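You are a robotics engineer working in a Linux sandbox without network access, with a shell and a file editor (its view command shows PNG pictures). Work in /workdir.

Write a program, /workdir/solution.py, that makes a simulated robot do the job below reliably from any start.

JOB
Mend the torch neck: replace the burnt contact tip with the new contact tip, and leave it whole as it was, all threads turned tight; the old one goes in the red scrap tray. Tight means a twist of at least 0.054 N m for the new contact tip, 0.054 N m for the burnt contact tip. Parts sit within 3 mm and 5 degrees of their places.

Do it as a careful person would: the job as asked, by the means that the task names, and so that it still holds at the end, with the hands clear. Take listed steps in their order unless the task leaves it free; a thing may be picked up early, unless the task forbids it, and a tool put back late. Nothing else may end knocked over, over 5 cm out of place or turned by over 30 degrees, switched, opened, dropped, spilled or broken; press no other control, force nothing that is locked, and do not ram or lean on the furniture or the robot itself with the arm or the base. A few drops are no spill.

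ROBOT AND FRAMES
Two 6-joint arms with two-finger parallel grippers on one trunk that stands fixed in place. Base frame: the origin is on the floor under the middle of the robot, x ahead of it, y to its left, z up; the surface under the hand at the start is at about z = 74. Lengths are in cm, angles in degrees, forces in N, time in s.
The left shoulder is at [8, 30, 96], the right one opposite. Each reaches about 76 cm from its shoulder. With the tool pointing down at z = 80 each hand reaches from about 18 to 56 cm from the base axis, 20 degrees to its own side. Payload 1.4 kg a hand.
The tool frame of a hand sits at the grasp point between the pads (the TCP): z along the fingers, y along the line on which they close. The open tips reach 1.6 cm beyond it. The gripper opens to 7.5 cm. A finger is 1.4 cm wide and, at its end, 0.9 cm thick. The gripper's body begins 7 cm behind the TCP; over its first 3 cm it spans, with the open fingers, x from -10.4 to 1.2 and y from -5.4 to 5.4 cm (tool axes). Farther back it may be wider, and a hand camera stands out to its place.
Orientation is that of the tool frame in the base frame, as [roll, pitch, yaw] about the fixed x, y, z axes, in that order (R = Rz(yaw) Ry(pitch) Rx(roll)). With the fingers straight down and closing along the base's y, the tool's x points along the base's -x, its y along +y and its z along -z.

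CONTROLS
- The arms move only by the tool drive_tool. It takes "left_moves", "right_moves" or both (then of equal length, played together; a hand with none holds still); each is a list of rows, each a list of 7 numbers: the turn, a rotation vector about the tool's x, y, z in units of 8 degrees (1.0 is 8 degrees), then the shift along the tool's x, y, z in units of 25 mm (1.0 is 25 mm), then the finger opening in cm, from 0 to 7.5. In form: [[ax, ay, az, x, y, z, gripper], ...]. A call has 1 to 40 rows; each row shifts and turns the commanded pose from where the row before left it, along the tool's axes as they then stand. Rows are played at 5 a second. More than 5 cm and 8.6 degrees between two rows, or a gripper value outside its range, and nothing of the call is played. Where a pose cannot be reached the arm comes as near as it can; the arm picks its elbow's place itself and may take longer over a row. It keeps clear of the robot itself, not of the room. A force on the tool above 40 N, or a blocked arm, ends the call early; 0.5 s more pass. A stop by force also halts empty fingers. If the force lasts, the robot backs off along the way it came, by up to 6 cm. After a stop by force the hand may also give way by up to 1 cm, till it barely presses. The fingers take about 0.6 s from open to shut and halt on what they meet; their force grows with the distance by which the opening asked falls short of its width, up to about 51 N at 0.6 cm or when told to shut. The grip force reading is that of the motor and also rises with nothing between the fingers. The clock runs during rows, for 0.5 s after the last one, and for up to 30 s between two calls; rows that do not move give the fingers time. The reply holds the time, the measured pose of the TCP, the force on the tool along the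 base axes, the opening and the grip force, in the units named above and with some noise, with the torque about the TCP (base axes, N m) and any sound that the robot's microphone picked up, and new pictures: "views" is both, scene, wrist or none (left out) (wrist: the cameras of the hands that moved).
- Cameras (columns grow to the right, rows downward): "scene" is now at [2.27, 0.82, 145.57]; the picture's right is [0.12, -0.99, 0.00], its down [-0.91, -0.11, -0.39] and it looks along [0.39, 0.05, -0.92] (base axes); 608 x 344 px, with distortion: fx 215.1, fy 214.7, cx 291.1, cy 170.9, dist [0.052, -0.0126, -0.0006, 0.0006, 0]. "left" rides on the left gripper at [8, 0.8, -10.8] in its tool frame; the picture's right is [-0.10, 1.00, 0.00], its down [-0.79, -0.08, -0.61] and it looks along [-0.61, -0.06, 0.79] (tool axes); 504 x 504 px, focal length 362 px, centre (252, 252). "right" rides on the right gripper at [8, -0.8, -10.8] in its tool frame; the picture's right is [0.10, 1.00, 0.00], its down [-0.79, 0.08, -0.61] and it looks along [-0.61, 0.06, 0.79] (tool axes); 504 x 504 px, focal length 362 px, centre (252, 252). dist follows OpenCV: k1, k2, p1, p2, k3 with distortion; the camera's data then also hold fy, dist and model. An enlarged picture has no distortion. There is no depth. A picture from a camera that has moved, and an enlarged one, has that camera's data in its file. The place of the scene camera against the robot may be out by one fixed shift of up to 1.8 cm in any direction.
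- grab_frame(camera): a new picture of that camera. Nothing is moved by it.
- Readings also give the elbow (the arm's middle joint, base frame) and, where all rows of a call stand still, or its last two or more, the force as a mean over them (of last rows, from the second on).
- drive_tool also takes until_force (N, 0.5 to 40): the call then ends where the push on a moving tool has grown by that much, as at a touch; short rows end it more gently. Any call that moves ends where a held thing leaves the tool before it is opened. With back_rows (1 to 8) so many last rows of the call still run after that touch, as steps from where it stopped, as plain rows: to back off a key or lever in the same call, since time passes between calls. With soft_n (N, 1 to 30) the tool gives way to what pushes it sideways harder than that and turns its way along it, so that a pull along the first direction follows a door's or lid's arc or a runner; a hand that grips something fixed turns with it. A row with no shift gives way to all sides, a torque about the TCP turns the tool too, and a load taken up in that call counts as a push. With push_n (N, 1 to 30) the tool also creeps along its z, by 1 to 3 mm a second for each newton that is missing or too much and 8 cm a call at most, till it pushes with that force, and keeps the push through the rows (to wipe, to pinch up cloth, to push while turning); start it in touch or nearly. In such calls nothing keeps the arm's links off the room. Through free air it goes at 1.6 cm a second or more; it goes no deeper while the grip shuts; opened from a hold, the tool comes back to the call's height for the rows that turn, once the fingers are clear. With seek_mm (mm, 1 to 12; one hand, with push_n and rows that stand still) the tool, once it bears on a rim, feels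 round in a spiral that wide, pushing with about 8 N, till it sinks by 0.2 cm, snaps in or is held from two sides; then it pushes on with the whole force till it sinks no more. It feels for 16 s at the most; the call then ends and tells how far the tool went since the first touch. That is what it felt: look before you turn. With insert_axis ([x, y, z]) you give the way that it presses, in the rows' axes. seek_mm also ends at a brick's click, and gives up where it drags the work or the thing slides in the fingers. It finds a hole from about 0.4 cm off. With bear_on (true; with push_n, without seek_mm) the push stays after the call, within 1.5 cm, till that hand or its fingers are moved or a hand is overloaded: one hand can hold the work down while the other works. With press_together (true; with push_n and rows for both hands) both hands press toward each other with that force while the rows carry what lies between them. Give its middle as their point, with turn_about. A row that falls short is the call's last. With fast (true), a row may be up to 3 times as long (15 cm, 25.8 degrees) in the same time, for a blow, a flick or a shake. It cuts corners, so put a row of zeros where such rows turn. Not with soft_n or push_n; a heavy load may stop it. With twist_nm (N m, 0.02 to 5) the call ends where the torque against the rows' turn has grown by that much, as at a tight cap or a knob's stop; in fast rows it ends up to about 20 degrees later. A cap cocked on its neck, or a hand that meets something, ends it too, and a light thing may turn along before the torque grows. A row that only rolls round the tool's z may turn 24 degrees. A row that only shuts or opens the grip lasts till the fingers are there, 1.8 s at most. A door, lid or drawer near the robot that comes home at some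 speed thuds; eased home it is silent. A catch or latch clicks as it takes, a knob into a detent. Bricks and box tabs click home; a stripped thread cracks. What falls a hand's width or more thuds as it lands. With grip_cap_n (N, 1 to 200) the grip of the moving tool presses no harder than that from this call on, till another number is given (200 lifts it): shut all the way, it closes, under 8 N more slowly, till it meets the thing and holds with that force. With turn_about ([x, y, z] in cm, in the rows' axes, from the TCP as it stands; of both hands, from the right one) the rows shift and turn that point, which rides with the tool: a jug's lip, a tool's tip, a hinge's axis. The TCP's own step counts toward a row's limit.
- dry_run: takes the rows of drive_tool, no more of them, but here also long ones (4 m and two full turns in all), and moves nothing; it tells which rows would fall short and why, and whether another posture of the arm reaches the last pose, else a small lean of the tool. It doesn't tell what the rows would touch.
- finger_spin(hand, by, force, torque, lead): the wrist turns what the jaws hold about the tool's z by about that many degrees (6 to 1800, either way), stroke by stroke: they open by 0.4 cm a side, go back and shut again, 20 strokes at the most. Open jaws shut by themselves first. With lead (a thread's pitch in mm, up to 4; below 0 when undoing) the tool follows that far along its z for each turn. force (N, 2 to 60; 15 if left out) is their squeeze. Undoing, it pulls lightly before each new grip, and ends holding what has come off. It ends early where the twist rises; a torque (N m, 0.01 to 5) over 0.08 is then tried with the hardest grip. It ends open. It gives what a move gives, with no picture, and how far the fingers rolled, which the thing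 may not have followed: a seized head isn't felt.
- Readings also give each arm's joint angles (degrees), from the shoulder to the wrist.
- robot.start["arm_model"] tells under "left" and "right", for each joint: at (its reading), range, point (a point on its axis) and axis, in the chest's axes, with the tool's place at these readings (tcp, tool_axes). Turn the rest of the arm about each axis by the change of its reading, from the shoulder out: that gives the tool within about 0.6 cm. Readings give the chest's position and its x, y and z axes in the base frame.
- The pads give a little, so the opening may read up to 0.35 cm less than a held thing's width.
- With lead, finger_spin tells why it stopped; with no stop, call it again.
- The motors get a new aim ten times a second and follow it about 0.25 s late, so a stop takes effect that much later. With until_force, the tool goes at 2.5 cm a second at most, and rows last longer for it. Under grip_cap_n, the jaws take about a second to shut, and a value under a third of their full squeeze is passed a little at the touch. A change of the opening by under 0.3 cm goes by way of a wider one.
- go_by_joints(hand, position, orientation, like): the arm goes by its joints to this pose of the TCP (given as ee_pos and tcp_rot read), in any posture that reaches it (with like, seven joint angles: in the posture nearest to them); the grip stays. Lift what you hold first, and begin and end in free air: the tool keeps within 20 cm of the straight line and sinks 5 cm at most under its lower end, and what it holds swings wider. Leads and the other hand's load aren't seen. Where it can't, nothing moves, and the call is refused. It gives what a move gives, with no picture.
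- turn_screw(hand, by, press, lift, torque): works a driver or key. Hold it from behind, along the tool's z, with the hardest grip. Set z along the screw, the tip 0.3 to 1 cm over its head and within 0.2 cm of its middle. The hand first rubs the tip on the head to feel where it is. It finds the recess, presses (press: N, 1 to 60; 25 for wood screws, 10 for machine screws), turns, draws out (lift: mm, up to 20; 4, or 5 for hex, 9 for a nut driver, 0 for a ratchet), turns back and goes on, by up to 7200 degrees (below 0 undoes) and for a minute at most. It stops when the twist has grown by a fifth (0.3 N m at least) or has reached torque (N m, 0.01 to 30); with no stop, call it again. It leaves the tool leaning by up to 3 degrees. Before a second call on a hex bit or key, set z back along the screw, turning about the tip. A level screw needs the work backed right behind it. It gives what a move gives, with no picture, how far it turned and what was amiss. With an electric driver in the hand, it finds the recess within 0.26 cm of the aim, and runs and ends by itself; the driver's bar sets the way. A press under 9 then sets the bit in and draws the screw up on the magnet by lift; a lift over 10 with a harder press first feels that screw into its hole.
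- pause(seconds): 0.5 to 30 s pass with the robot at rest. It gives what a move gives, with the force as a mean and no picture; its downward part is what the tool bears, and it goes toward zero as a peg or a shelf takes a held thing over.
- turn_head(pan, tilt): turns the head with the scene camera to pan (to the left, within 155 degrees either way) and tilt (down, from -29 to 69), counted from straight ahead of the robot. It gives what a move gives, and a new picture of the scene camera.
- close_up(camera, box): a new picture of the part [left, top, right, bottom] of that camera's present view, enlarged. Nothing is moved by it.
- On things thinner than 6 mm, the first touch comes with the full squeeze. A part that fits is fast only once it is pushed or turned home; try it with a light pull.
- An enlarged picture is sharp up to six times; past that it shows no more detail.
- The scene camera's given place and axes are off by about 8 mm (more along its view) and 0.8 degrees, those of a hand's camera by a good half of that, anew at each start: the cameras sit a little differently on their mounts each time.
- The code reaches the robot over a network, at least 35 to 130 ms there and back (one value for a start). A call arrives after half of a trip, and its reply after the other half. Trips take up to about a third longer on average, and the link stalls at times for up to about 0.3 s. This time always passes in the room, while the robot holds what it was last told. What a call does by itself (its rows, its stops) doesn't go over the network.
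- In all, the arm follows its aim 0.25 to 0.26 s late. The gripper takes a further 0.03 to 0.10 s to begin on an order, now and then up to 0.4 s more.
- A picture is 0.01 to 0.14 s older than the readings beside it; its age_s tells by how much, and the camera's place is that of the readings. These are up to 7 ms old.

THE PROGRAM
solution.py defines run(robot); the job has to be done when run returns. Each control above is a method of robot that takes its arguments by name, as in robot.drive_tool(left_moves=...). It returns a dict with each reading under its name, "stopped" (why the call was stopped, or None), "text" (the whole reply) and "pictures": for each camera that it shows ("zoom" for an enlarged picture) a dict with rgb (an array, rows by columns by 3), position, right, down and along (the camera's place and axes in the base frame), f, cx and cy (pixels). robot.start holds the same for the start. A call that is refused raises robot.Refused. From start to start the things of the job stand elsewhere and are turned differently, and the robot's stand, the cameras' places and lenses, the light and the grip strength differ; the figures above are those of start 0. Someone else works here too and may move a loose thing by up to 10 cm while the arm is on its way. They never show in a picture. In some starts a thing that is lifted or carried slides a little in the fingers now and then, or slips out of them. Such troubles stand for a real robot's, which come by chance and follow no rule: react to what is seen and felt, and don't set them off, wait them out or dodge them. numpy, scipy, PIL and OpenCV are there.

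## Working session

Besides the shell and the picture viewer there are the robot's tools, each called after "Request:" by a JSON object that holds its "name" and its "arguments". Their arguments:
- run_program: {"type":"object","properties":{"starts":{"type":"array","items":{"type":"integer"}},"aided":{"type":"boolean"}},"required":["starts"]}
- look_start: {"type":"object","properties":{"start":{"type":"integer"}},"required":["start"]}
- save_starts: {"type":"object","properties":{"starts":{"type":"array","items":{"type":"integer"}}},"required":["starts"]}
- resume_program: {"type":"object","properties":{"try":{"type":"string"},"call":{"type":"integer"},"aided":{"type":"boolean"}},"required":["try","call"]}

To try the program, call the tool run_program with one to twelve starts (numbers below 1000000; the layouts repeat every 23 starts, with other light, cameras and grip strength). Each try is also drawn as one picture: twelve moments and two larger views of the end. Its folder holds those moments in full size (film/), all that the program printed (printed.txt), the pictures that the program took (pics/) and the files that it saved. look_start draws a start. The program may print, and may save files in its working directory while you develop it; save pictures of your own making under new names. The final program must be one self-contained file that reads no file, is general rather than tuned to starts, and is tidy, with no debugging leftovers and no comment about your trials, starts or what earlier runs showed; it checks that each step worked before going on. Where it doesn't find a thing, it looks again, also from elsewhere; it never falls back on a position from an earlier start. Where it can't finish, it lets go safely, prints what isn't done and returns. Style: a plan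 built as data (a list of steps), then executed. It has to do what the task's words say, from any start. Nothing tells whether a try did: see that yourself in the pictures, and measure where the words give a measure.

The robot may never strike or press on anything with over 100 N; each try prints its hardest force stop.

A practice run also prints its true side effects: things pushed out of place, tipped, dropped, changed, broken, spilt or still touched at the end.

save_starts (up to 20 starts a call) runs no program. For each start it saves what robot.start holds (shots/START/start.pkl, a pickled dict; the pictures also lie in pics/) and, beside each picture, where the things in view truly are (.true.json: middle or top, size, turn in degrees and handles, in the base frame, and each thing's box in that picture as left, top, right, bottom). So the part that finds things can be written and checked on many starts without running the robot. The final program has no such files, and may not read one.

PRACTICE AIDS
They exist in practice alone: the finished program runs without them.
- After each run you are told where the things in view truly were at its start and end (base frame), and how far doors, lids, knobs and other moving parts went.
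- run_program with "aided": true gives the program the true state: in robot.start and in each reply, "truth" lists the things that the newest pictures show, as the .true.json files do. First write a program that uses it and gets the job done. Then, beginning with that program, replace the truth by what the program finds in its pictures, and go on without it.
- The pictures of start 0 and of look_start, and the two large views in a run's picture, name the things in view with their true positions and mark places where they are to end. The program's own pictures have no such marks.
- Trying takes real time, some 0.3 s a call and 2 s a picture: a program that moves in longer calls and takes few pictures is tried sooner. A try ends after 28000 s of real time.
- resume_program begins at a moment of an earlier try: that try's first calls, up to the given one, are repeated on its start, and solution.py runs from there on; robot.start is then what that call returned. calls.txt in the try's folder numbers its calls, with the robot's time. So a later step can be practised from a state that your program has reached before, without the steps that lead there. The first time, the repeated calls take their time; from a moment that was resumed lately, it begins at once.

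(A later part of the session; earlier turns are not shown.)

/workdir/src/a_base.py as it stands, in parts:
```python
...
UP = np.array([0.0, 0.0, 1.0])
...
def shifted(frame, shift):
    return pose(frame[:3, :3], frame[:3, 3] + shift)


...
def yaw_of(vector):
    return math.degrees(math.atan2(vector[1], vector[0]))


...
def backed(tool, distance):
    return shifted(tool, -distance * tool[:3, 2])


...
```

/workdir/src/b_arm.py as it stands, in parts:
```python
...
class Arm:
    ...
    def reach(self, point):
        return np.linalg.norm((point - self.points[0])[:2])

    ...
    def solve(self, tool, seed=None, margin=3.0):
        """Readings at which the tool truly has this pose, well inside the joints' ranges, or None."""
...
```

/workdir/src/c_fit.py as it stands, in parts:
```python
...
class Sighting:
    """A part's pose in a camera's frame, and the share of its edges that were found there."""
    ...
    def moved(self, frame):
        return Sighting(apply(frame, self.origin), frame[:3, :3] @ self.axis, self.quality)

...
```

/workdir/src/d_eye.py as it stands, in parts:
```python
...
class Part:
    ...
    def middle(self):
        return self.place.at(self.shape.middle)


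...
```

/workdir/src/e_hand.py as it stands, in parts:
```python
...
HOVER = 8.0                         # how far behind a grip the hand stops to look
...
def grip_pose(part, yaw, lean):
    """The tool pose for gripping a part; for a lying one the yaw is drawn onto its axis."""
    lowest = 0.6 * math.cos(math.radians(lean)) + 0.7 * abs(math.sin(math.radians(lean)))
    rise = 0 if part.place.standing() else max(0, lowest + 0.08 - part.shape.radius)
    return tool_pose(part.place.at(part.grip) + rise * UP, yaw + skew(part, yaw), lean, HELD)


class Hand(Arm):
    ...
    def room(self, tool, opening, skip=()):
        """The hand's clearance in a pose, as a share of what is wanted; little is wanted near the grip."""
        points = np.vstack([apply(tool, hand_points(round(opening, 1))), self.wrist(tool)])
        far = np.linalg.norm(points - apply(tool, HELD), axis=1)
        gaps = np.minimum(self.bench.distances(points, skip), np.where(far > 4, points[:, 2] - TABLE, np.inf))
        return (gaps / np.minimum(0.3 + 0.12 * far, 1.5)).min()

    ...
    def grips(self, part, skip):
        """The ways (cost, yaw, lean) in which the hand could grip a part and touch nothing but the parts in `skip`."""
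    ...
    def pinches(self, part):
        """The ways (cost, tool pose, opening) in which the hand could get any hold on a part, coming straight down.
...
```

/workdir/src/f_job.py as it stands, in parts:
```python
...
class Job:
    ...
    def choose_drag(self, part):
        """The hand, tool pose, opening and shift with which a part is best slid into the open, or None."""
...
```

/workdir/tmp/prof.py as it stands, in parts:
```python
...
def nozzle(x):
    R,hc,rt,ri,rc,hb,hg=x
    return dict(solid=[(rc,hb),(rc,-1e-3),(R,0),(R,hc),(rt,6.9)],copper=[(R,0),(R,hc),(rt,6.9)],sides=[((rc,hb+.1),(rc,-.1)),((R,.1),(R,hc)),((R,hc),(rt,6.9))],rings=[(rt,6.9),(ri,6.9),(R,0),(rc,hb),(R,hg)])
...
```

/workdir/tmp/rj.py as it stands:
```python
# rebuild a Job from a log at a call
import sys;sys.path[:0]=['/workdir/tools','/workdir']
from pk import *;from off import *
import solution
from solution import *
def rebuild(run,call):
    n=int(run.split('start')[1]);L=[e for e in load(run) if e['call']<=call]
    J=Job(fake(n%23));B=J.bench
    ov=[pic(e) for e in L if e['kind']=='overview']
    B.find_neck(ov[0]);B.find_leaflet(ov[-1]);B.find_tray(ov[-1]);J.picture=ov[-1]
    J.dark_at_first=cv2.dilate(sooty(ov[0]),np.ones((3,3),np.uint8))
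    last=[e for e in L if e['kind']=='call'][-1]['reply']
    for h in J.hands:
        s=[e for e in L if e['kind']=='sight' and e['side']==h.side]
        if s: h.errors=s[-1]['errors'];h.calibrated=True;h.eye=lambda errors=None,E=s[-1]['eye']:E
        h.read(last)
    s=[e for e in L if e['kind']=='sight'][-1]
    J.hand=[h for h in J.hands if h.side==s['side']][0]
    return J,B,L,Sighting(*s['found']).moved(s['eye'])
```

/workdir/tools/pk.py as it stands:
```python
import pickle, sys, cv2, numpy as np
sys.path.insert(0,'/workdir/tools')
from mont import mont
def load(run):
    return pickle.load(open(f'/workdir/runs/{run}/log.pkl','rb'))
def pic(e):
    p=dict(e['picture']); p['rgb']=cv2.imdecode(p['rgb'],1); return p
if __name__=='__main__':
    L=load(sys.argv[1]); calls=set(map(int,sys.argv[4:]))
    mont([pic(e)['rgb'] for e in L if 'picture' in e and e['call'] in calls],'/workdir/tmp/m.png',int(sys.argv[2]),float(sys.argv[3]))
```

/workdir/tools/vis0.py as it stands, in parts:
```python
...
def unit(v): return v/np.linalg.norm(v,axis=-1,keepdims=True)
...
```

Request:
{"name": "run_program", "arguments": {"starts": [300,301,303,305,307,309,310,311], "aided": true}}

```text
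start 300: the program ran to its end; ended at 868 s after 425 calls; force stops 0; side effects: none; picture: runs/053_start300/film.png
truly, at the start (base frame, cm): new contact tip middle [47.4, -21.2, 76.1], turned -42.0 degrees; gas nozzle middle [44.9, -3.0, 87.9], turned -90.0 degrees; red scrap tray top [34.4, 16.0, 74.4], turned 90.0 degrees; red scrap tray middle [34.4, 16.0, 75.4], turned -90.0 degrees; yellow plug middle [37.0, 50.5, 74.7], turned 0.0 degrees; blue plug middle [44.8, 50.1, 74.7], turned 0.0 degrees; green plug middle [29.2, 49.7, 74.7], turned 0.0 degrees; red plug middle [40.9, 52.7, 74.7], turned 0.0 degrees; black plug middle [33.1, 52.1, 74.7], turned 0.0 degrees; leaflet middle [63.6, -4.1, 87.3], turned -89.0 degrees
truly, at the end (base frame, cm): new contact tip middle [44.9, -3.0, 88.9], turned 66.0 degrees; gas nozzle middle [44.9, -3.0, 87.9], turned -163.0 degrees; burnt contact tip middle [35.1, 17.2, 76.5], turned -11.0 degrees; red scrap tray top [34.4, 16.0, 74.4], turned 90.0 degrees; green plug middle [29.2, 49.7, 74.7], turned 0.0 degrees; black plug middle [33.1, 52.1, 74.7], turned 0.0 degrees; yellow plug middle [37.0, 50.5, 74.7], turned 0.0 degrees; red plug middle [40.9, 52.7, 74.7], turned 0.0 degrees; blue plug middle [44.8, 50.1, 74.7], turned 0.0 degrees; red scrap tray middle [34.4, 16.0, 75.4], turned -90.0 degrees
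Done: the new tip is tight, the nozzle is on, and the burnt tip is in the scrap tray.

start 301: the program ran to its end; ended at 830 s after 412 calls; force stops 0; side effects: none; picture: runs/053_start301/film.png
truly, at the start (base frame, cm): new contact tip middle [42.5, 1.4, 76.1], turned 45.0 degrees; gas nozzle middle [44.9, 7.0, 87.9], turned -90.0 degrees; red scrap tray top [34.4, 26.0, 74.4], turned 90.0 degrees; red scrap tray middle [34.4, 26.0, 75.4], turned -90.0 degrees; leaflet middle [71.8, 17.6, 87.3], turned -71.0 degrees
truly, at the end (base frame, cm): new contact tip middle [44.9, 7.0, 88.9], turned 37.0 degrees; gas nozzle middle [44.9, 7.0, 87.9], turned -96.0 degrees; burnt contact tip middle [34.9, 25.8, 76.5], turned -7.0 degrees; red scrap tray top [34.4, 26.0, 74.4], turned 90.0 degrees; red scrap tray middle [34.4, 26.0, 75.4], turned -90.0 degrees; green plug middle [29.2, 59.7, 74.7], turned 0.0 degrees; yellow plug middle [37.0, 60.5, 74.7], turned 0.0 degrees; black plug middle [33.1, 62.1, 74.7], turned 0.0 degrees; blue plug middle [44.8, 60.1, 74.7], turned 0.0 degrees
Done: the new tip is tight, the nozzle is on, and the burnt tip is in the scrap tray.

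start 303: the program ran to its end; ended at 905 s after 442 calls; force stops 0; side effects: none; picture: runs/053_start303/film.png
truly, at the start (base frame, cm): new contact tip middle [51.0, 7.6, 76.1], turned 132.0 degrees; gas nozzle middle [48.0, 1.3, 87.9], turned -45.0 degrees; red scrap tray top [48.2, -10.9, 74.4], turned 83.0 degrees; leaflet middle [62.7, 32.5, 87.3], turned -35.0 degrees; red scrap tray middle [48.2, -10.9, 75.4], turned -97.0 degrees
truly, at the end (base frame, cm): new contact tip middle [48.0, 1.3, 88.9], turned -113.0 degrees; gas nozzle middle [48.0, 1.4, 87.9], turned -46.0 degrees; burnt contact tip middle [48.8, -12.0, 76.5], turned 1.0 degrees; red scrap tray top [48.2, -10.9, 74.4], turned 83.0 degrees; leaflet middle [62.7, 32.5, 87.3], turned -35.0 degrees; red scrap tray middle [48.2, -10.9, 75.4], turned -97.0 degrees
Done: the new tip is tight, the nozzle is on, and the burnt tip is in the scrap tray.

start 305: the program ran to its end; ended at 855 s after 371 calls; force stops 0; side effects: none; picture: runs/053_start305/film.png
truly, at the start (base frame, cm): new contact tip middle [49.4, -21.4, 76.1], turned 2.0 degrees; gas nozzle middle [44.9, -13.0, 87.9], turned -90.0 degrees; red scrap tray top [34.4, 6.0, 74.4], turned 90.0 degrees; yellow plug middle [37.0, 40.5, 74.7], turned 0.0 degrees; blue plug middle [44.8, 40.1, 74.7], turned 0.0 degrees; red plug middle [40.9, 42.7, 74.7], turned 0.0 degrees; black plug middle [33.1, 42.1, 74.7], turned 0.0 degrees; green plug middle [29.2, 39.7, 74.7], turned 0.0 degrees; red scrap tray middle [34.4, 6.0, 75.4], turned -90.0 degrees; leaflet middle [74.3, -3.8, 87.3], turned -74.0 degrees
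truly, at the end (base frame, cm): new contact tip middle [49.4, -21.4, 76.1], turned 2.0 degrees; gas nozzle middle [34.6, -15.0, 75.3], turned -128.0 degrees; burnt contact tip middle [34.6, -3.6, 74.6], turned 98.0 degrees; red scrap tray top [34.4, 6.0, 74.4], turned 90.0 degrees; green plug middle [29.2, 39.7, 74.7], turned 0.0 degrees; black plug middle [33.1, 42.1, 74.7], turned 0.0 degrees; yellow plug middle [37.0, 40.5, 74.7], turned 0.0 degrees; red plug middle [40.9, 42.7, 74.7], turned 0.0 degrees; blue plug middle [44.8, 40.1, 74.7], turned 0.0 degrees; red scrap tray middle [34.4, 6.0, 75.4], turned -90.0 degrees
Trouble: the right arm stopped: stopped in row 7 (right hand): the held thing left the tool; the commanded pose is now the measured one
Trouble: the right arm stopped: stopped in row 13 (right hand): the held thing left the tool; the commanded pose is now the measured one
Trouble: there is no way to grip the burnt tip where it is
Trouble: there is no way to grip the burnt tip where it is
Trouble: there is no way to grip the burnt tip where it is
Trouble: there is no way to grip the burnt tip where it is
Trouble: there is no way to grip the burnt tip where it is
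Trouble: there is no way to grip the burnt tip where it is
Trouble: there is no way to grip the burnt tip where it is
Trouble: there is no way to grip the burnt tip where it is
Trouble: there is no way to grip the burnt tip where it is
Not done: put the burnt tip in the scrap tray; start the new tip in its thread; screw the new tip tight; set the nozzle on the neck; push the nozzle home

start 307: the program ran to its end; ended at 897 s after 468 calls; force stops 0; side effects: none; picture: runs/053_start307/film.png
truly, at the start (base frame, cm): new contact tip middle [38.5, -1.2, 76.1], turned 35.0 degrees; gas nozzle middle [39.9, 2.0, 87.9], turned -90.0 degrees; red scrap tray top [29.4, 21.0, 74.4], turned 90.0 degrees; red scrap tray middle [29.4, 21.0, 75.4], turned -90.0 degrees; blue plug middle [39.8, 55.1, 74.7], turned 0.0 degrees; leaflet middle [67.0, 3.0, 87.3], turned -71.0 degrees
truly, at the end (base frame, cm): new contact tip middle [39.9, 2.0, 88.9], turned 70.0 degrees; gas nozzle middle [39.8, 2.0, 87.9], turned -80.0 degrees; burnt contact tip middle [28.7, 21.2, 76.5], turned -29.0 degrees; red scrap tray top [29.4, 21.0, 74.4], turned 90.0 degrees; green plug middle [24.2, 54.7, 74.7], turned 0.0 degrees; yellow plug middle [32.0, 55.5, 74.7], turned 0.0 degrees; black plug middle [28.1, 57.1, 74.7], turned 0.0 degrees; blue plug middle [39.8, 55.1, 74.7], turned 0.0 degrees; red plug middle [35.9, 57.7, 74.7], turned 0.0 degrees; red scrap tray middle [29.4, 21.0, 75.4], turned -90.0 degrees
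Done: the new tip is tight, the nozzle is on, and the burnt tip is in the scrap tray.

start 309: the program ran to its end; ended at 851 s after 442 calls; force stops 0; side effects: none; picture: runs/053_start309/film.png
truly, at the start (base frame, cm): new contact tip middle [40.4, -13.8, 76.1], turned -81.0 degrees; gas nozzle middle [43.8, -12.7, 87.9], turned -135.0 degrees; red scrap tray top [49.8, 8.2, 74.4], turned 45.0 degrees; leaflet middle [61.4, -24.8, 87.3], turned -119.0 degrees; red scrap tray middle [49.8, 8.2, 75.4], turned -135.0 degrees; green plug middle [69.9, 35.6, 74.7], turned -45.0 degrees; black plug middle [74.4, 34.6, 74.7], turned -45.0 degrees; yellow plug middle [76.0, 30.7, 74.7], turned -45.0 degrees; red plug middle [80.3, 29.5, 74.7], turned -45.0 degrees; blue plug middle [81.2, 24.9, 74.7], turned -45.0 degrees
truly, at the end (base frame, cm): new contact tip middle [43.8, -12.7, 88.9], turned -33.0 degrees; gas nozzle middle [43.7, -12.7, 87.9], turned -141.0 degrees; burnt contact tip middle [49.2, 8.1, 75.0], turned -53.0 degrees; red scrap tray top [49.8, 8.2, 74.4], turned 45.0 degrees; leaflet middle [61.4, -24.8, 87.3], turned -119.0 degrees; red scrap tray middle [49.8, 8.2, 75.4], turned -135.0 degrees
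Done: the new tip is tight, the nozzle is on, and the burnt tip is in the scrap tray.

start 310: the program ran to its end; ended at 779 s after 400 calls; force stops 0; side effects: none; picture: runs/053_start310/film.png
truly, at the start (base frame, cm): new contact tip middle [29.6, -0.5, 76.1], turned -91.0 degrees; gas nozzle middle [34.9, 7.0, 87.9], turned -90.0 degrees; red scrap tray top [24.4, 26.0, 74.4], turned 90.0 degrees; red scrap tray middle [24.4, 26.0, 75.4], turned -90.0 degrees; leaflet middle [65.6, 14.1, 87.3], turned -92.0 degrees; green plug middle [19.2, 59.7, 74.7], turned 0.0 degrees; black plug middle [23.1, 62.1, 74.7], turned 0.0 degrees
truly, at the end (base frame, cm): new contact tip middle [34.9, 7.0, 88.9], turned -16.0 degrees; gas nozzle middle [34.8, 7.0, 87.9], turned -88.0 degrees; burnt contact tip middle [23.8, 26.8, 75.0], turned -16.0 degrees; red scrap tray top [24.4, 26.0, 74.4], turned 90.0 degrees; red scrap tray middle [24.4, 26.0, 75.4], turned -90.0 degrees; yellow plug middle [27.0, 60.5, 74.7], turned 0.0 degrees; blue plug middle [34.8, 60.1, 74.7], turned 0.0 degrees; green plug middle [19.2, 59.7, 74.7], turned 0.0 degrees; red plug middle [30.9, 62.7, 74.7], turned 0.0 degrees; black plug middle [23.1, 62.1, 74.7], turned 0.0 degrees
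Done: the new tip is tight, the nozzle is on, and the burnt tip is in the scrap tray.

start 311: the program ran to its end; ended at 826 s after 417 calls; force stops 0; side effects: none; picture: runs/053_start311/film.png
truly, at the start (base frame, cm): new contact tip middle [27.2, 3.1, 76.1], turned -80.0 degrees; gas nozzle middle [39.9, -3.0, 87.9], turned -90.0 degrees; red scrap tray top [30.1, -12.9, 74.4], turned -14.0 degrees; red scrap tray middle [30.1, -12.9, 75.4], turned 166.0 degrees; blue plug middle [39.8, 50.1, 74.7], turned 0.0 degrees; yellow plug middle [32.0, 50.5, 74.7], turned 0.0 degrees; red plug middle [35.9, 52.7, 74.7], turned 0.0 degrees; leaflet middle [65.5, -4.0, 87.3], turned -69.0 degrees
truly, at the end (base frame, cm): new contact tip middle [39.9, -3.0, 88.9], turned -51.0 degrees; gas nozzle middle [39.9, -3.0, 87.9], turned -96.0 degrees; burnt contact tip middle [30.3, -13.1, 76.5], turned -39.0 degrees; red scrap tray top [30.1, -12.9, 74.4], turned -14.0 degrees; yellow plug middle [32.0, 50.5, 74.7], turned 0.0 degrees; green plug middle [24.2, 49.7, 74.7], turned 0.0 degrees; black plug middle [28.1, 52.1, 74.7], turned 0.0 degrees; blue plug middle [39.8, 50.1, 74.7], turned 0.0 degrees; red plug middle [35.9, 52.7, 74.7], turned 0.0 degrees; red scrap tray middle [30.1, -12.9, 75.4], turned 166.0 degrees
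Done: the new tip is tight, the nozzle is on, and the burnt tip is in the scrap tray.
```

```bash
cd /workdir; grep -h "lifted\|HOOK" runs/053_*/log.txt; echo; cat runs/053_*/log.txt | grep arrived | sed 's/.*off=//' | sort -n | tail -5; echo; grep -nE "STEP|TROUBLE|TRUE|grip |drag|survey|ELSE|!!" runs/053_start305/log.txt | cut -c1-220 | head -90
```

```text
HOOK slid 2.4
#78 t107 lifted before=[-0.02  0.03  6.55] after=[0.36 0.35 8.64]
HOOK slid 2.4
#66 t90 lifted before=[-0.03  0.    6.4 ] after=[-0.18  0.12  8.8 ]
HOOK slid 2.37
#60 t81 lifted before=[-0.49  0.38  6.37] after=[-0.17  0.11  8.74]
HOOK slid 2.38
#71 t94 lifted before=[-0.15  0.03  6.02] after=[-0.35 -0.03  8.73]
HOOK slid 2.37
#71 t94 lifted before=[-0.3   0.17  5.9 ] after=[-0.53  0.37  8.88]
HOOK slid 2.41
#71 t89 lifted before=[-0.11  0.08  6.15] after=[-0.3   0.02  9.28]
HOOK slid 2.36
#68 t86 lifted before=[ 0.01 -0.07  6.17] after=[-0.3   0.16  8.96]
HOOK slid 2.38
#68 t87 lifted before=[-0.06 -0.04  6.03] after=[-0.4  -0.29  8.73]

0.78
0.82
0.82
0.97
1.37

1:#0 t0 STEP name=find the torch neck and the scrap tray
2:#1   TRUE new contact tip [49.4, -21.4, 76.1] tilt 0 yaw 2.0
3:#1   TRUE gas nozzle [44.9, -13.0, 87.9] tilt 0 yaw -90.0
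4:#1   TRUE red scrap tray [34.4, 6.0, 75.4] tilt 0 yaw -90.0
11:#6 t10 survey name=new tip likely=[(array([ 48.08, -22.46,  74.  ]), array([0., 0., 1.]), np.float64(0.77))]
12:#6 t10 STEP name=calibrate the hand on the neck
17:#14   TRUE burnt contact tip [44.9, -13.0, 88.9] tilt 0 yaw -90.0
42:#44 t54 STEP name=take the nozzle off
43:#44 t54 grip name=nozzle hand=right yaw=-15 lean=15
53:#64   TRUE gas nozzle [44.9, -13.0, 88.2] tilt 0 yaw -90.0
55:#65   TRUE gas nozzle [44.7, -13.1, 89.8] tilt 1 yaw -90.0
56:#65 !! drive_tool None ['heard: pop']
58:#66   TRUE gas nozzle [45.0, -13.0, 89.9] tilt 0 yaw -90.0
59:#67   TRUE gas nozzle [44.8, -13.1, 93.9] tilt 1 yaw -92.0
62:#71   TRUE gas nozzle [44.6, -13.2, 96.6] tilt 1 yaw -92.0
64:#71 t94 grip name=new tip fallback=right yaw=0 lean=15
66:#72   TRUE gas nozzle [38.2, -18.0, 80.6] tilt 1 yaw -143.0
69:#75   TRUE gas nozzle [34.6, -15.0, 75.3] tilt 90 yaw -128.0
70:#75 !! drive_tool stopped in row 7 (right hand): the held thing left the tool; the commanded pose is now the measured one ['stopped in row 7 (right hand): the held thing left the tool; the commanded pose is now the me
71:#75 t108 TROUBLE what=the right arm stopped: stopped in row 7 (right hand): the held thing left the tool; the commanded pose is now the measured one
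75:#85 t126 survey name=nozzle likely=[(array([ 36.12, -18.28,  75.24]), array([-0.81,  0.59,  0.  ]), np.float64(0.89))]
76:#85 t126 survey name=new tip likely=[(array([ 48.09, -22.46,  74.  ]), array([0., 0., 1.]), np.float64(0.77))]
77:#85 t126 STEP name=unscrew the burnt tip
91:#122   TRUE burnt contact tip [44.9, -13.0, 89.1] tilt 0 yaw 27.0
107:#163   TRUE burnt contact tip [44.9, -13.0, 89.3] tilt 0 yaw -99.0
121:#197   TRUE burnt contact tip [44.9, -13.0, 90.1] tilt 0 yaw 23.0
123:#198   TRUE burnt contact tip [44.9, -13.0, 92.7] tilt 1 yaw 23.0
124:#198 t390 STEP name=put the burnt tip in the scrap tray
126:#199   TRUE burnt contact tip [34.6, -3.6, 74.6] tilt 90 yaw 98.0
127:#199 !! drive_tool stopped in row 13 (right hand): the held thing left the tool; the commanded pose is now the measured one ['heard: thud', 'stopped in row 13 (right hand): the held thing left the tool; the commanded
128:#199 t393 TROUBLE what=the right arm stopped: stopped in row 13 (right hand): the held thing left the tool; the commanded pose is now the measured one
132:#209 t411 survey name=nozzle likely=[(array([ 36.13, -18.28,  75.24]), array([-0.81,  0.59,  0.  ]), np.float64(0.89))]
133:#209 t411 survey name=burnt tip likely=[(array([31.15, -5.01, 74.59]), array([0.99, 0.1 , 0.  ]), np.float64(0.84))]
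134:#209 t411 survey name=new tip likely=[(array([ 48.09, -22.46,  74.  ]), array([0., 0., 1.]), np.float64(0.77))]
135:#209 t411 STEP name=put the burnt tip in the scrap tray
138:#210 t411 survey name=nozzle likely=[(array([ 36.12, -18.28,  75.24]), array([-0.81,  0.59,  0.  ]), np.float64(0.89))]
139:#210 t411 survey name=burnt tip likely=[(array([31.15, -5.01, 74.59]), array([0.99, 0.1 , 0.  ]), np.float64(0.85))]
140:#210 t411 survey name=new tip likely=[(array([ 48.09, -22.46,  74.  ]), array([0., 0., 1.]), np.float64(0.77))]
145:#216 t427 TROUBLE what=there is no way to grip the burnt tip where it is
149:#220 t437 survey name=nozzle likely=[(array([ 36.11, -18.27,  75.24]), array([-0.81,  0.59,  0.  ]), np.float64(0.9))]
150:#220 t437 survey name=burnt tip likely=[(array([31.14, -5.01, 74.59]), array([0.99, 0.1 , 0.  ]), np.float64(0.84))]
151:#220 t437 survey name=new tip likely=[(array([ 48.09, -22.46,  74.  ]), array([0., 0., 1.]), np.float64(0.77))]
152:#220 t437 STEP name=make room to grip a cramped part
158:#226 t452 STEP name=put the burnt tip in the scrap tray
162:#228 t462 survey name=nozzle likely=[(array([ 36.13, -18.28,  75.24]), array([-0.81,  0.59,  0.  ]), np.float64(0.89))]
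163:#228 t462 survey name=burnt tip likely=[(array([31.14, -5.01, 74.59]), array([0.99, 0.1 , 0.  ]), np.float64(0.85))]
164:#228 t462 survey name=new tip likely=[(array([ 48.09, -22.46,  74.  ]), array([0., 0., 1.]), np.float64(0.77))]
170:#234 t477 TROUBLE what=there is no way to grip the burnt tip where it is
174:#238 t488 survey name=nozzle likely=[(array([ 36.12, -18.28,  75.24]), array([-0.81,  0.59,  0.  ]), np.float64(0.9))]
175:#238 t488 survey name=burnt tip likely=[(array([31.16, -5.01, 74.59]), array([0.99, 0.1 , 0.  ]), np.float64(0.84))]
176:#238 t488 survey name=new tip likely=[(array([ 48.09, -22.46,  74.  ]), array([0., 0., 1.]), np.float64(0.77))]
177:#238 t488 STEP name=make room to grip a cramped part
182:#244 t503 STEP name=put the burnt tip in the scrap tray
186:#246 t512 survey name=nozzle likely=[(array([ 36.11, -18.27,  75.24]), array([-0.81,  0.59,  0.  ]), np.float64(0.9))]
187:#246 t512 survey name=burnt tip likely=[(array([31.15, -5.01, 74.59]), array([0.99, 0.1 , 0.  ]), np.float64(0.84))]
188:#246 t512 survey name=new tip likely=[(array([ 48.08, -22.46,  74.  ]), array([0., 0., 1.]), np.float64(0.77))]
194:#252 t527 TROUBLE what=there is no way to grip the burnt tip where it is
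198:#256 t537 survey name=nozzle likely=[(array([ 36.13, -18.28,  75.24]), array([-0.81,  0.59,  0.  ]), np.float64(0.89))]
199:#256 t537 survey name=burnt tip likely=[(array([31.11, -5.  , 74.59]), array([0.99, 0.1 , 0.  ]), np.float64(0.84))]
200:#256 t537 survey name=new tip likely=[(array([ 48.09, -22.46,  74.  ]), array([0., 0., 1.]), np.float64(0.77))]
201:#256 t537 STEP name=make room to grip a cramped part
207:#262 t552 STEP name=put the burnt tip in the scrap tray
211:#264 t561 survey name=nozzle likely=[(array([ 36.12, -18.27,  75.24]), array([-0.81,  0.59,  0.  ]), np.float64(0.9))]
212:#264 t561 survey name=burnt tip likely=[(array([31.16, -5.01, 74.59]), array([0.99, 0.1 , 0.  ]), np.float64(0.84))]
213:#264 t561 survey name=new tip likely=[(array([ 48.09, -22.46,  74.  ]), array([0., 0., 1.]), np.float64(0.77))]
218:#270 t576 TROUBLE what=there is no way to grip the burnt tip where it is
222:#274 t586 survey name=nozzle likely=[(array([ 36.12, -18.28,  75.24]), array([-0.81,  0.59,  0.  ]), np.float64(0.9))]
223:#274 t586 survey name=burnt tip likely=[(array([31.14, -5.01, 74.59]), array([0.99, 0.1 , 0.  ]), np.float64(0.84))]
224:#274 t586 survey name=new tip likely=[(array([ 48.09, -22.46,  74.  ]), array([0., 0., 1.]), np.float64(0.77))]
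225:#274 t586 STEP name=make room to grip a cramped part
231:#280 t602 STEP name=put the burnt tip in the scrap tray
235:#282 t611 survey name=nozzle likely=[(array([ 36.13, -18.28,  75.24]), array([-0.81,  0.59,  0.  ]), np.float64(0.9))]
236:#282 t611 survey name=burnt tip likely=[(array([31.14, -5.01, 74.59]), array([0.99, 0.1 , 0.  ]), np.float64(0.84))]
237:#282 t611 survey name=new tip likely=[(array([ 48.09, -22.46,  74.  ]), array([0., 0., 1.]), np.float64(0.77))]
242:#288 t626 TROUBLE what=there is no way to grip the burnt tip where it is
246:#292 t635 survey name=nozzle likely=[(array([ 36.13, -18.28,  75.24]), array([-0.81,  0.59,  0.  ]), np.float64(0.89))]
247:#292 t635 survey name=burnt tip likely=[(array([31.15, -5.  , 74.59]), array([0.99, 0.1 , 0.  ]), np.float64(0.83))]
248:#292 t635 survey name=new tip likely=[(array([ 48.09, -22.46,  74.  ]), array([0., 0., 1.]), np.float64(0.77))]
249:#292 t635 STEP name=make room to grip a cramped part
255:#298 t650 STEP name=put the burnt tip in the scrap tray
259:#300 t659 survey name=nozzle likely=[(array([ 36.12, -18.27,  75.24]), array([-0.81,  0.59,  0.  ]), np.float64(0.89))]
260:#300 t659 survey name=burnt tip likely=[(array([31.14, -5.  , 74.59]), array([0.99, 0.1 , 0.  ]), np.float64(0.84))]
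261:#300 t659 survey name=new tip likely=[(array([ 48.09, -22.46,  74.  ]), array([0., 0., 1.]), np.float64(0.77))]
266:#306 t674 TROUBLE what=there is no way to grip the burnt tip where it is
270:#310 t684 survey name=nozzle likely=[(array([ 36.12, -18.28,  75.24]), array([-0.81,  0.59,  0.  ]), np.float64(0.9))]
271:#310 t684 survey name=burnt tip likely=[(array([31.16, -5.01, 74.59]), array([0.99, 0.1 , 0.  ]), np.float64(0.84))]
272:#310 t684 survey name=new tip likely=[(array([ 48.09, -22.46,  74.  ]), array([0., 0., 1.]), np.float64(0.77))]
273:#310 t684 STEP name=make room to grip a cramped part
279:#316 t699 STEP name=put the burnt tip in the scrap tray
283:#318 t707 survey name=nozzle likely=[(array([ 36.12, -18.27,  75.24]), array([-0.81,  0.59,  0.  ]), np.float64(0.89))]
```

View /workdir/runs/053_start305/film.png

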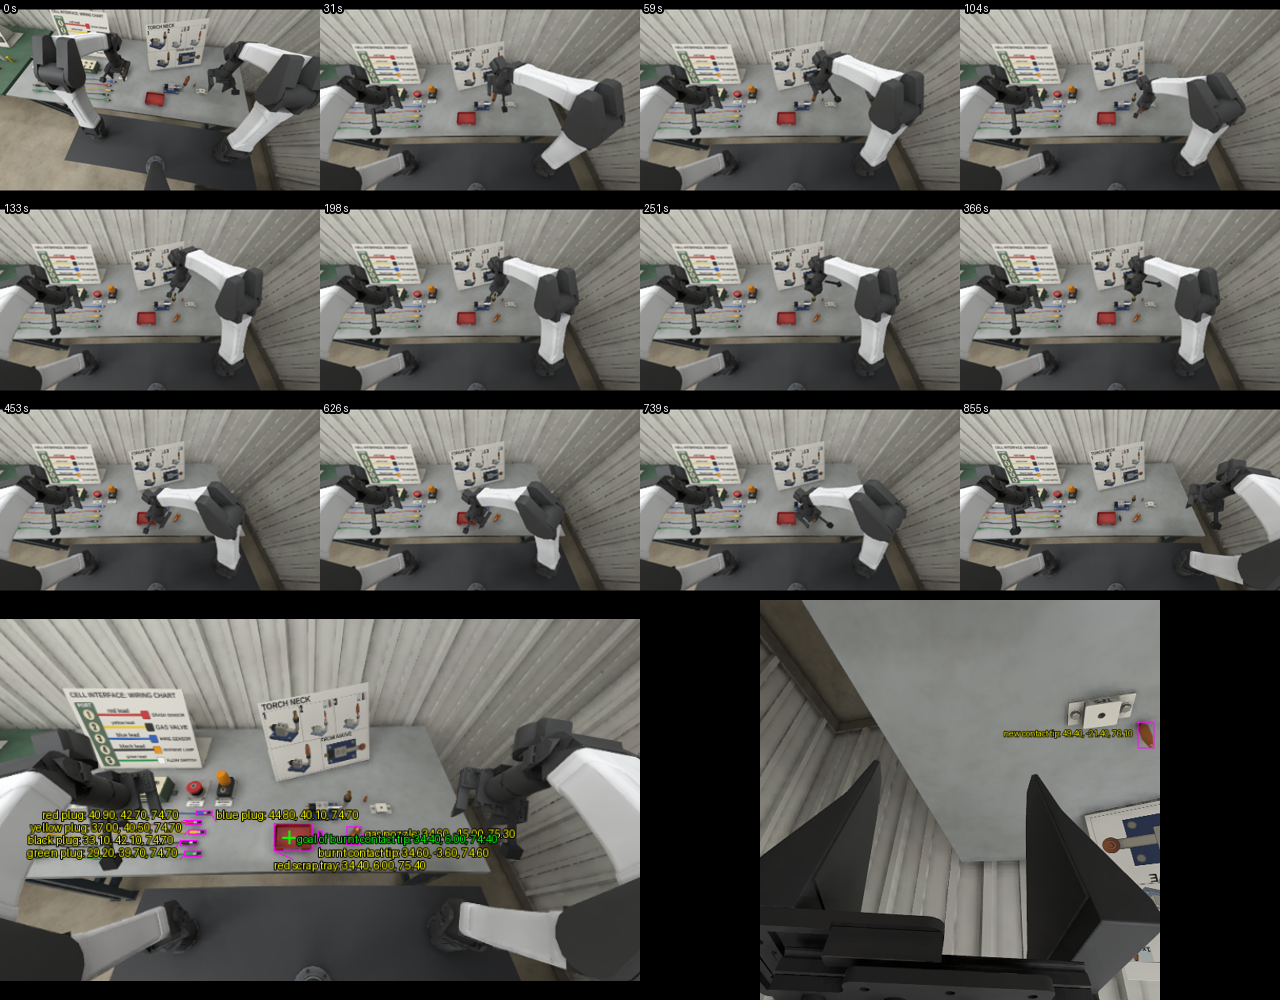

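```bash
cd /workdir; sed -n 128,158p runs/053_start305/log.txt | cut -c1-200; cat > tmp/t1.py <<'EOF'
from rj import *
import time
J,B,L,s=rebuild('053_start305',226)
e=[e for e in L if e['kind']=='sight'][-1]
B.burnt.place=Sighting(*e['found']).moved(e['camera'])
B.nozzle.place=Sighting(np.array([36.13,-18.28,75.24]),unit(np.array([-0.81,0.59,0])))
B.new.place=Sighting(np.array([48.09,-22.46,74.]),UP)
print(B.burnt.place.origin,B.burnt.place.axis,B.burnt.middle(),B.tray[:3,3],B.neck,yaw_of(B.fixture[:3,0]))
for h in J.hands:
    t=time.time();P=list(h.pinches(B.burnt));print(h.side,h.reach(B.burnt.middle()),len(P),time.time()-t)
    ok=[(c,t,o) for c,t,o in P if all(h.solve(shifted(t,r*UP)) is not None for r in (0,HOVER))]
    print(' solvable',len(ok))
    for c,t,o in sorted(ok,key=lambda p:p[0])[:8]: print('  ',round(c,2),round(o,1),t[:3,2],t[:3,1],round(h.room(t,o),2))
    G=list(h.grips(B.burnt,[B.burnt]));print(' grips',G)
    for yaw in yaw_of(B.burnt.place.axis)+np.array([0,180]):
        print('  ',round(yaw),[round(min(h.room(backed(grip_pose(B.burnt,yaw,lean),b),3.4,[B.burnt]) for b in (0,2,4,6,8)),2) for lean in (-28,-15,0,15,30,40,50)])
print(J.choose_drag(B.burnt))
EOF
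cd tmp; python3 t1.py
```

```text
#199 t393 TROUBLE what=the right arm stopped: stopped in row 13 (right hand): the held thing left the tool; the commanded pose is now the measured one
#208 t411 arrived off=0.26
#209 t411 overview
#209 t411 tray tray=[33.    4.75 90.  ] score=0.8015356063842773
#209 t411 survey name=nozzle likely=[(array([ 36.13, -18.28,  75.24]), array([-0.81,  0.59,  0.  ]), np.float64(0.89))]
#209 t411 survey name=burnt tip likely=[(array([31.15, -5.01, 74.59]), array([0.99, 0.1 , 0.  ]), np.float64(0.84))]
#209 t411 survey name=new tip likely=[(array([ 48.09, -22.46,  74.  ]), array([0., 0., 1.]), np.float64(0.77))]
#209 t411 STEP name=put the burnt tip in the scrap tray
#210 t411 overview
#210 t411 tray tray=[33.    4.75 90.  ] score=0.8000224828720093
#210 t411 survey name=nozzle likely=[(array([ 36.12, -18.28,  75.24]), array([-0.81,  0.59,  0.  ]), np.float64(0.89))]
#210 t411 survey name=burnt tip likely=[(array([31.15, -5.01, 74.59]), array([0.99, 0.1 , 0.  ]), np.float64(0.85))]
#210 t411 survey name=new tip likely=[(array([ 48.09, -22.46,  74.  ]), array([0., 0., 1.]), np.float64(0.77))]
#213 t418 sight TIP q0.39 s0.81 room [29.71 -6.62 77.61] [53.5 16. ] tool [-5.17  1.12  5.48] [-50.9 -23.4]
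#213 t418 sight TIP q0.51 s0.79 room [33.23 -5.87 77.24] [-55.5 -12.1] tool [-8.31 -0.64  5.81] [49.7 27.7]
#213 t418 sight TIP q0.14 s0.53 room [35.94 -2.72 69.9 ] [ 0.7 -1. ] tool [-12.51  -0.09  13.1 ] [ 0.8 -1.1]
#216 t427 sight TIP q0.86 s0.80 room [35.1  -3.77 74.65] [-56.8  -7.3] tool [-9.84  1.87  8.71] [ 43.4 -37.4]
#216 t427 TROUBLE what=there is no way to grip the burnt tip where it is
#219 t437 arrived off=0.28
#220 t437 overview
#220 t437 tray tray=[33.    4.75 90.  ] score=0.8000274896621704
#220 t437 survey name=nozzle likely=[(array([ 36.11, -18.27,  75.24]), array([-0.81,  0.59,  0.  ]), np.float64(0.9))]
#220 t437 survey name=burnt tip likely=[(array([31.14, -5.01, 74.59]), array([0.99, 0.1 , 0.  ]), np.float64(0.84))]
#220 t437 survey name=new tip likely=[(array([ 48.09, -22.46,  74.  ]), array([0., 0., 1.]), np.float64(0.77))]
#220 t437 STEP name=make room to grip a cramped part
#223 t444 sight TIP q0.37 s0.77 room [29.58 -6.56 77.55] [56.9  6.1] tool [-5.24  1.37  5.69] [-46.7 -33.1]
#223 t444 sight TIP q0.49 s0.77 room [33.27 -5.93 77.3 ] [-55.5 -12.1] tool [-8.43 -0.59  5.88] [49.7 27.7]
#223 t444 sight TIP q0.08 s0.53 room [34.29 -3.65 71.02] [ 0.6 -0.5] tool [-10.78   0.42  12.14] [ 0.6 -0.7]
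#226 t452 sight TIP q0.45 s0.81 room [31.2  -4.28 74.74] [56.8  7.8] tool [-6.78 -0.65  8.56] [-43.2  37.7]
#226 t452 sight TIP q0.82 s0.81 room [35.03 -3.8  74.65] [-56.8  -7.3] tool [-9.72  1.86  8.62] [ 43.5 -37.3]
#226 t452 STEP name=put the burnt tip in the scrap tray
[35.03 -3.8  74.65] [-0.99 -0.13  0.02] [32.65 -4.1  74.69] [33.    4.75 74.  ] [ 43.35 -13.81  84.4 ] 91.4982419013977
left 43.31651941160732 0 0.6883795261383057
 solvable 0
 grips []
   -173 [np.float64(-0.38), np.float64(-0.39), np.float64(-0.41), np.float64(-0.44), np.float64(-0.42), np.float64(-0.41), np.float64(-0.39)]
   7 [np.float64(-1.05), np.float64(-0.81), np.float64(-0.45), np.float64(-0.44), np.float64(-0.44), np.float64(-0.45), np.float64(-0.46)]
right 37.168206750346414 0 0.5094785690307617
 solvable 0
 grips []
   -173 [np.float64(-0.38), np.float64(-0.39), np.float64(-0.41), np.float64(-0.44), np.float64(-0.42), np.float64(-0.41), np.float64(-0.39)]
   7 [np.float64(-1.05), np.float64(-0.81), np.float64(-0.45), np.float64(-0.44), np.float64(-0.44), np.float64(-0.45), np.float64(-0.46)]
None
```

```bash
cd /workdir; nproc; ls tmp/*.py | head -80; cat tools/off.py; cat tmp/mock.py | head -70
```

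```text
2
tmp/cal.py
tmp/cov.py
tmp/cov2.py
tmp/cov3.py
tmp/dry.py
tmp/dry2.py
tmp/e1.py
tmp/e10.py
tmp/e11.py
tmp/e12.py
tmp/e13.py
tmp/e14.py
tmp/e15.py
tmp/e2.py
tmp/e3.py
tmp/e4.py
tmp/e5.py
tmp/e6.py
tmp/e7.py
tmp/e8.py
tmp/e9.py
tmp/ed10.py
tmp/ed9.py
tmp/f1.py
tmp/f2.py
tmp/f3.py
tmp/f4.py
tmp/g1.py
tmp/g2.py
tmp/h1.py
tmp/j1.py
tmp/j2.py
tmp/j3.py
tmp/k.py
tmp/k1.py
tmp/k2.py
tmp/mock.py
tmp/offs.py
tmp/p2.py
tmp/p3.py
tmp/p4.py
tmp/prof.py
tmp/q1.py
tmp/q2.py
tmp/r1.py
tmp/r2.py
tmp/r3.py
tmp/r4.py
tmp/rect.py
tmp/rect2.py
tmp/rect3.py
tmp/res.py
tmp/rj.py
tmp/s1.py
tmp/s2.py
tmp/s3.py
tmp/s4.py
tmp/s5.py
tmp/smoke.py
tmp/sv.py
tmp/sv1.py
tmp/sv2.py
tmp/t1.py
tmp/t11.py
tmp/t12.py
tmp/t13.py
tmp/t14.py
tmp/t2.py
tmp/top.py
tmp/v1.py
tmp/v2.py
import pickle, json, sys, types
sys.path.insert(0,'/workdir/tools')
def start(n): return pickle.load(open(f'/workdir/shots/{n}/start.pkl','rb'))
def things(n):
    out={}
    import glob
    for f in sorted(glob.glob(f'/workdir/shots/{n}/pics/*.true.json')):
        for t in json.load(open(f))['things']:
            if 'centre' in t: out[t['name']]=t
    return out
def fake(n): return types.SimpleNamespace(start=start(n))
# a kinematic mock: ideal arms, the head picture of a logged run, and sightings made up from a little world model
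import sys;sys.path[:0]=['/workdir/tmp','/workdir/tools','/workdir']
from pk import *;from off import *
import solution as S, numpy as np, math
from scipy.spatial.transform import Rotation
run=sys.argv[1] if len(sys.argv)>1 else '032_start0';n=int(run.split('start')[1])%23
L=load(run);OV=[pic(e) for e in L if e['kind']=='overview']
class Mock:
    class Refused(Exception): pass
    def __init__(s):
        s.start=start(n);s.r={k:v for k,v in s.start.items() if k not in('pictures','truth')};s.r['text']='';s.r['stopped']=None
        s.arm={h:S.Arm(s,h) for h in('left','right')};s.T={h:a.chain(a.q)[0] for h,a in s.arm.items()};s.calls=0
    def out(s,**p):
        s.calls+=1
        for h,a in s.arm.items():
            T=s.T[h];q=a.invert(T,a.q);a.q=a.q if q is None else q
            s.r[h+'_ee_pos']=T[:3,3].tolist();s.r[h+'_tcp_rot']=Rotation.from_matrix(T[:3,:3]).as_euler('xyz',degrees=True).tolist()
            j=np.zeros(7);j[S.JOINTS]=a.q;s.r[h+'_joint angles']=j.tolist()
        return dict(s.r,pictures=p)
    def drive_tool(s,**k):
        for h in s.arm:
            for r in k.get(h+'_moves',[]):
                s.T[h]=s.T[h]@S.pose(S.turn(np.radians(np.array(r[:3])*8)),np.array(r[3:6])*2.5);s.r[h+'_opening']=max(r[6],s.width())
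                a=s.arm[h];q=a.invert(s.T[h],a.q);a.q=a.q if q is None else q
        return s.out()
    def width(s): return 0
    def go_by_joints(s,hand,position,orientation):
        s.T[hand]=S.pose(Rotation.from_euler('xyz',orientation,degrees=True).as_matrix(),position);return s.out()
    def pause(s,seconds): return s.out()
    def turn_head(s,**k): return s.out(scene=s.start['pictures']['scene'])
    def grab_frame(s,camera): return s.out(**{camera:s.start['pictures'][camera]})
    def close_up(s,camera,box): return s.out(zoom=OV[0] if camera=='scene' else s.start['pictures'][camera])
if __name__=='__main__':
    m=Mock();S.ATTEMPTS=1;S.run(m);print(m.calls,'calls')
    # second pass: pretend that sightings agree with what is expected
    m=Mock();S.ATTEMPTS=3;jobs=[];init=S.Job.__init__
    def I(s,r): init(s,r);jobs.append(s)
    S.Job.__init__=I
    S.Hand.calibrate=lambda s:setattr(s,'calibrated',True)
    S.Hand.sight=lambda s,shape,colour,guess,*a:S.Sighting(guess.origin.copy(),guess.axis,.9)
    S.Hand.examine=lambda s,part,*a:part.place
    S.Hand.check_grip=lambda s,part:None
    S.Job.look_at_tray=lambda s:None
    m.width=lambda:1.2
    free=iter([True]+[False]*99);S.Hand.comes_free=lambda s:next(free)
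    S.Job.survey=lambda s,p=None,f=S.Job.survey:f(s,p) if p else None
    S.Job.feel_in=lambda s,*a,f=S.Job.feel_in,**k:s.bench.neck+3.2*S.UP
    S.Job.stroke=lambda s,*a,f=S.Job.stroke:f(s,*a)*0+.2
    S.run(m);print(m.calls,'calls')
    J=jobs[-1];B=J.bench
    for part in (B.burnt,B.nozzle):
        part.place=S.Sighting(B.neck*[1,1,0]+[-4,-2,74+part.shape.radius],S.heading(-40),.9);J.cramped=part;J.make_room();print('dragged to',part.middle()-B.neck)
    B.new.place=None;J.cramped=B.new;J.make_room();print('moved to',B.nozzle.middle()-B.neck)
```

```bash
cd /workdir; cat tmp/cov3.py; sed -n 1,45p src/c_fit.py
```

```text
import sys;sys.path[:0]=['/workdir/tmp','/workdir/tools','/workdir']
from g1 import *
import multiprocessing as mp
def mk(a):
    n,k=a;rng=np.random.default_rng(1000*n+k);J,B=mkjob(n);B.new.place=None
    B.bare=lambda p:np.full(MAP_CELLS,9.0)
    part=B.nozzle if k%2 else B.burnt
    if part is B.nozzle: B.new.place=Sighting(B.neck+2.4*UP,UP)
    while True:
        c=B.neck*[1,1,0]+heading(rng.uniform(0,360))*8*math.sqrt(rng.uniform())+UP*(74+part.shape.radius)
        ax=heading(rng.uniform(0,360));P=Sighting(c-ax*part.shape.middle,ax)
        if B.distances(np.array([P.at(h) for h in np.linspace(0,part.shape.length,8)])).min()>part.shape.radius*.9:break
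    part.place=P
    return J,B,part,(apply(np.linalg.inv(B.fixture),part.middle())[:2].round(1).tolist(),round(wrapped(yaw_of(P.axis)-yaw_of(B.fixture[:3,0]))))
FAIL=[(0, 0, [3.4, -5.2], 172), (0, 1, [-1.2, 2.1], 66), (0, 1, [-3.1, -2.9], 127), (1, 0, [0.0, -2.9], -40), (1, 1, [3.8, -6.7], 13), (1, 0, [-0.9, -7.3], 179), (3, 0, [0.4, -1.2], -50), (3, 1, [0.2, -3.9], -92), (3, 0, [0.9, -4.3], 149), (3, 1, [-2.1, -1.6], 147), (3, 0, [-0.5, -1.9], -155), (4, 0, [-2.0, -0.5], 157), (4, 1, [-0.5, -3.6], -84), (4, 1, [-4.2, -1.4], 95), (4, 0, [-2.2, -6.5], -130), (4, 1, [-0.2, -3.5], -42), (4, 1, [-1.8, -1.4], -139), (4, 0, [-2.4, 1.0], 134), (5, 0, [0.4, -3.3], 91), (5, 0, [2.8, -4.8], -34), (5, 1, [-0.7, 1.8], -81), (6, 0, [-0.1, 3.1], 135), (7, 1, [1.1, 5.1], 49), (8, 1, [-2.3, 0.0], 95), (10, 1, [-0.6, -1.7], 94), (11, 1, [-1.6, 2.5], -119), (12, 0, [4.4, 6.1], -175), (12, 1, [-5.1, 0.4], 165), (13, 1, [-2.5, 0.1], -95), (14, 0, [-2.7, 0.5], 5), (15, 1, [-6.2, -1.1], -97), (15, 1, [0.4, 0.2], 88), (15, 0, [1.6, -6.4], -95), (15, 1, [-3.7, 0.3], -114), (16, 0, [0.1, 2.9], 94), (18, 0, [0.7, -4.1], -64), (18, 0, [4.6, 6.1], 19), (20, 1, [-1.8, 2.6], 47), (20, 1, [-3.4, -1.5], -95), (20, 1, [-2.9, -1.9], -120), (21, 0, [0.9, -0.0], 71), (21, 0, [-1.1, 1.2], 171), (22, 1, [-2.0, 1.7], -147), (22, 0, [0.6, 3.7], -103), (22, 1, [-2.5, 1.2], 22), (22, 0, [-5.5, -1.4], 15)]
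def variant(asides,rolls,shares0,maxskew=52):
    def pinches(self, part):
        shape, bearing = part.shape, self.bearing(part.middle())
        for share, offset, lean, aside, roll in itertools.product(shares0, range(-120, 121, 10), (-28, -15, 0, 15, 28, 40),asides,rolls):
            off = math.radians(abs(skew(part, bearing + offset)))
            if off < math.radians(maxskew):
                tool = pinch_pose(part, share * shape.length, bearing + offset, lean)
                opening = min(7.5, (2 * shape.radius + 1.8 * math.sin(off)) / math.cos(off) + 1.5)
                if aside:
                    tool=shifted(tool,tool[:3,1]*aside*(7.5-opening)/2);opening=7.5
                if roll:
                    tool=swung(tool,apply(tool,HELD),heading(bearing+offset)*math.radians(roll))
                    tool=shifted(tool,UP*max(0,74.05-apply(tool,hand_points(round(opening,1))[:8])[:,2].min()))
                    if apply(tool,HELD)[2]>74+shape.radius+.6:continue
                if self.room(tool, opening)>.45:
                    room = min(self.room(t, opening) for t in (tool, shifted(tool, 2 * UP)))
                    if room > 0.45:
                        yield 2 * off ** 2 + 2 * abs(share - 0.5) + 8 * max(0, 1.1 - room) ** 2, tool, opening
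    return pinches
def one(a):
    J,B,part,loc=mk(a)
    if (a[0],a[1]%2,*loc) not in FAIL: return None
    out=[]
    for v in (variant((0,),(0,),(.12,.88)),variant((1,-1),(0,),(.5,.2,.8)),variant((0,),(12,-12),(.5,.2,.8))):
        Hand.pinches=v;out.append(J.choose_drag(part) is not None)
    n=sum(1 for h in J.hands for p in variant((1,-1),(0,),(.5,))(h,part))
    return a,loc,out,n
if __name__=='__main__':
    R=[r for r in mp.Pool().map(one,[(n,k) for n in range(23) for k in range(12)],1) if r]
    o=np.array([r[2] for r in R]);print(len(R),o.mean(0),o[:,:2].any(1).mean(),o.any(1).mean())
    print([r for r in R if not any(r[2][:2])])

# ---------------------------------------------------------------- seeing turned parts

class Shape:
    """A turned part as (radius, height) outlines: its solid, and the edges and colour that show."""

    def __init__(self, solid, sides, rings, painted, middle):
        self.solid, self.sides, self.rings = np.array(solid), sides, rings
        self.painted, self.middle = np.array(painted), middle
        self.radius, self.length = self.solid.max(0)

    def edges(self, origin, axis):
        """Points, tangents and outward marks of the edges that a camera at (0, 0, 0) sees."""
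        height = -origin @ axis
        toward = -origin - height * axis
        distance = np.linalg.norm(toward)
        frame = np.array([toward / distance, np.cross(axis, toward / distance), axis])
        points, tangents = [], []
        for (r0, h0), (r1, h1), count in self.sides:
            slope = (r1 - r0) / (h1 - h0)
            cos = np.clip((r0 + slope * (height - h0)) / distance, -1, 1)
            share = (np.arange(count) + 0.5) / count
            for sin in np.sqrt(1 - cos ** 2) * np.array([1, -1]):
                radius = r0 + (r1 - r0) * share
                points.append(np.c_[radius * cos, radius * sin, h0 + (h1 - h0) * share])
                tangents.append(np.tile([slope * cos, slope * sin, 1], (count, 1)))
        for radius, level, count in self.rings:
            phase = (np.arange(count) + 0.5) * 2 * np.pi / count
            points.append(np.c_[radius * np.cos(phase), radius * np.sin(phase), np.full(count, level)])
            tangents.append(np.c_[-np.sin(phase), np.cos(phase), np.zeros(count)])
        points, tangents = np.vstack(points), np.vstack(tangents)
        along = np.r_[np.arange(0.02, 0.6, 0.04), np.arange(0.6, 8, 0.15)]
        rays = points[:, None] + unit([distance, 0, height] - points)[:, None] * along[:, None]
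        wall = np.interp(rays[..., 2], self.solid[:, 1], self.solid[:, 0], left=-1, right=-1)
        seen = ~(np.hypot(rays[..., 0], rays[..., 1]) < wall - 0.006).any(1)
        return origin + points @ frame, tangents @ frame, seen

    def hull(self, origin, axis, outline=None):
        """Circles of points round the part."""
        outline = self.solid if outline is None else outline
        x = unit(np.cross(axis, [0.3, 0.2, 0.9] if abs(axis[2]) < 0.8 else [1.0, 0, 0]))
        phase = np.linspace(0, 2 * np.pi, 24, endpoint=False)[:, None]
        circle = np.cos(phase) * x + np.sin(phase) * np.cross(axis, x)
        return origin + outline[:, 1, None, None] * axis + outline[:, 0, None, None] * circle
```

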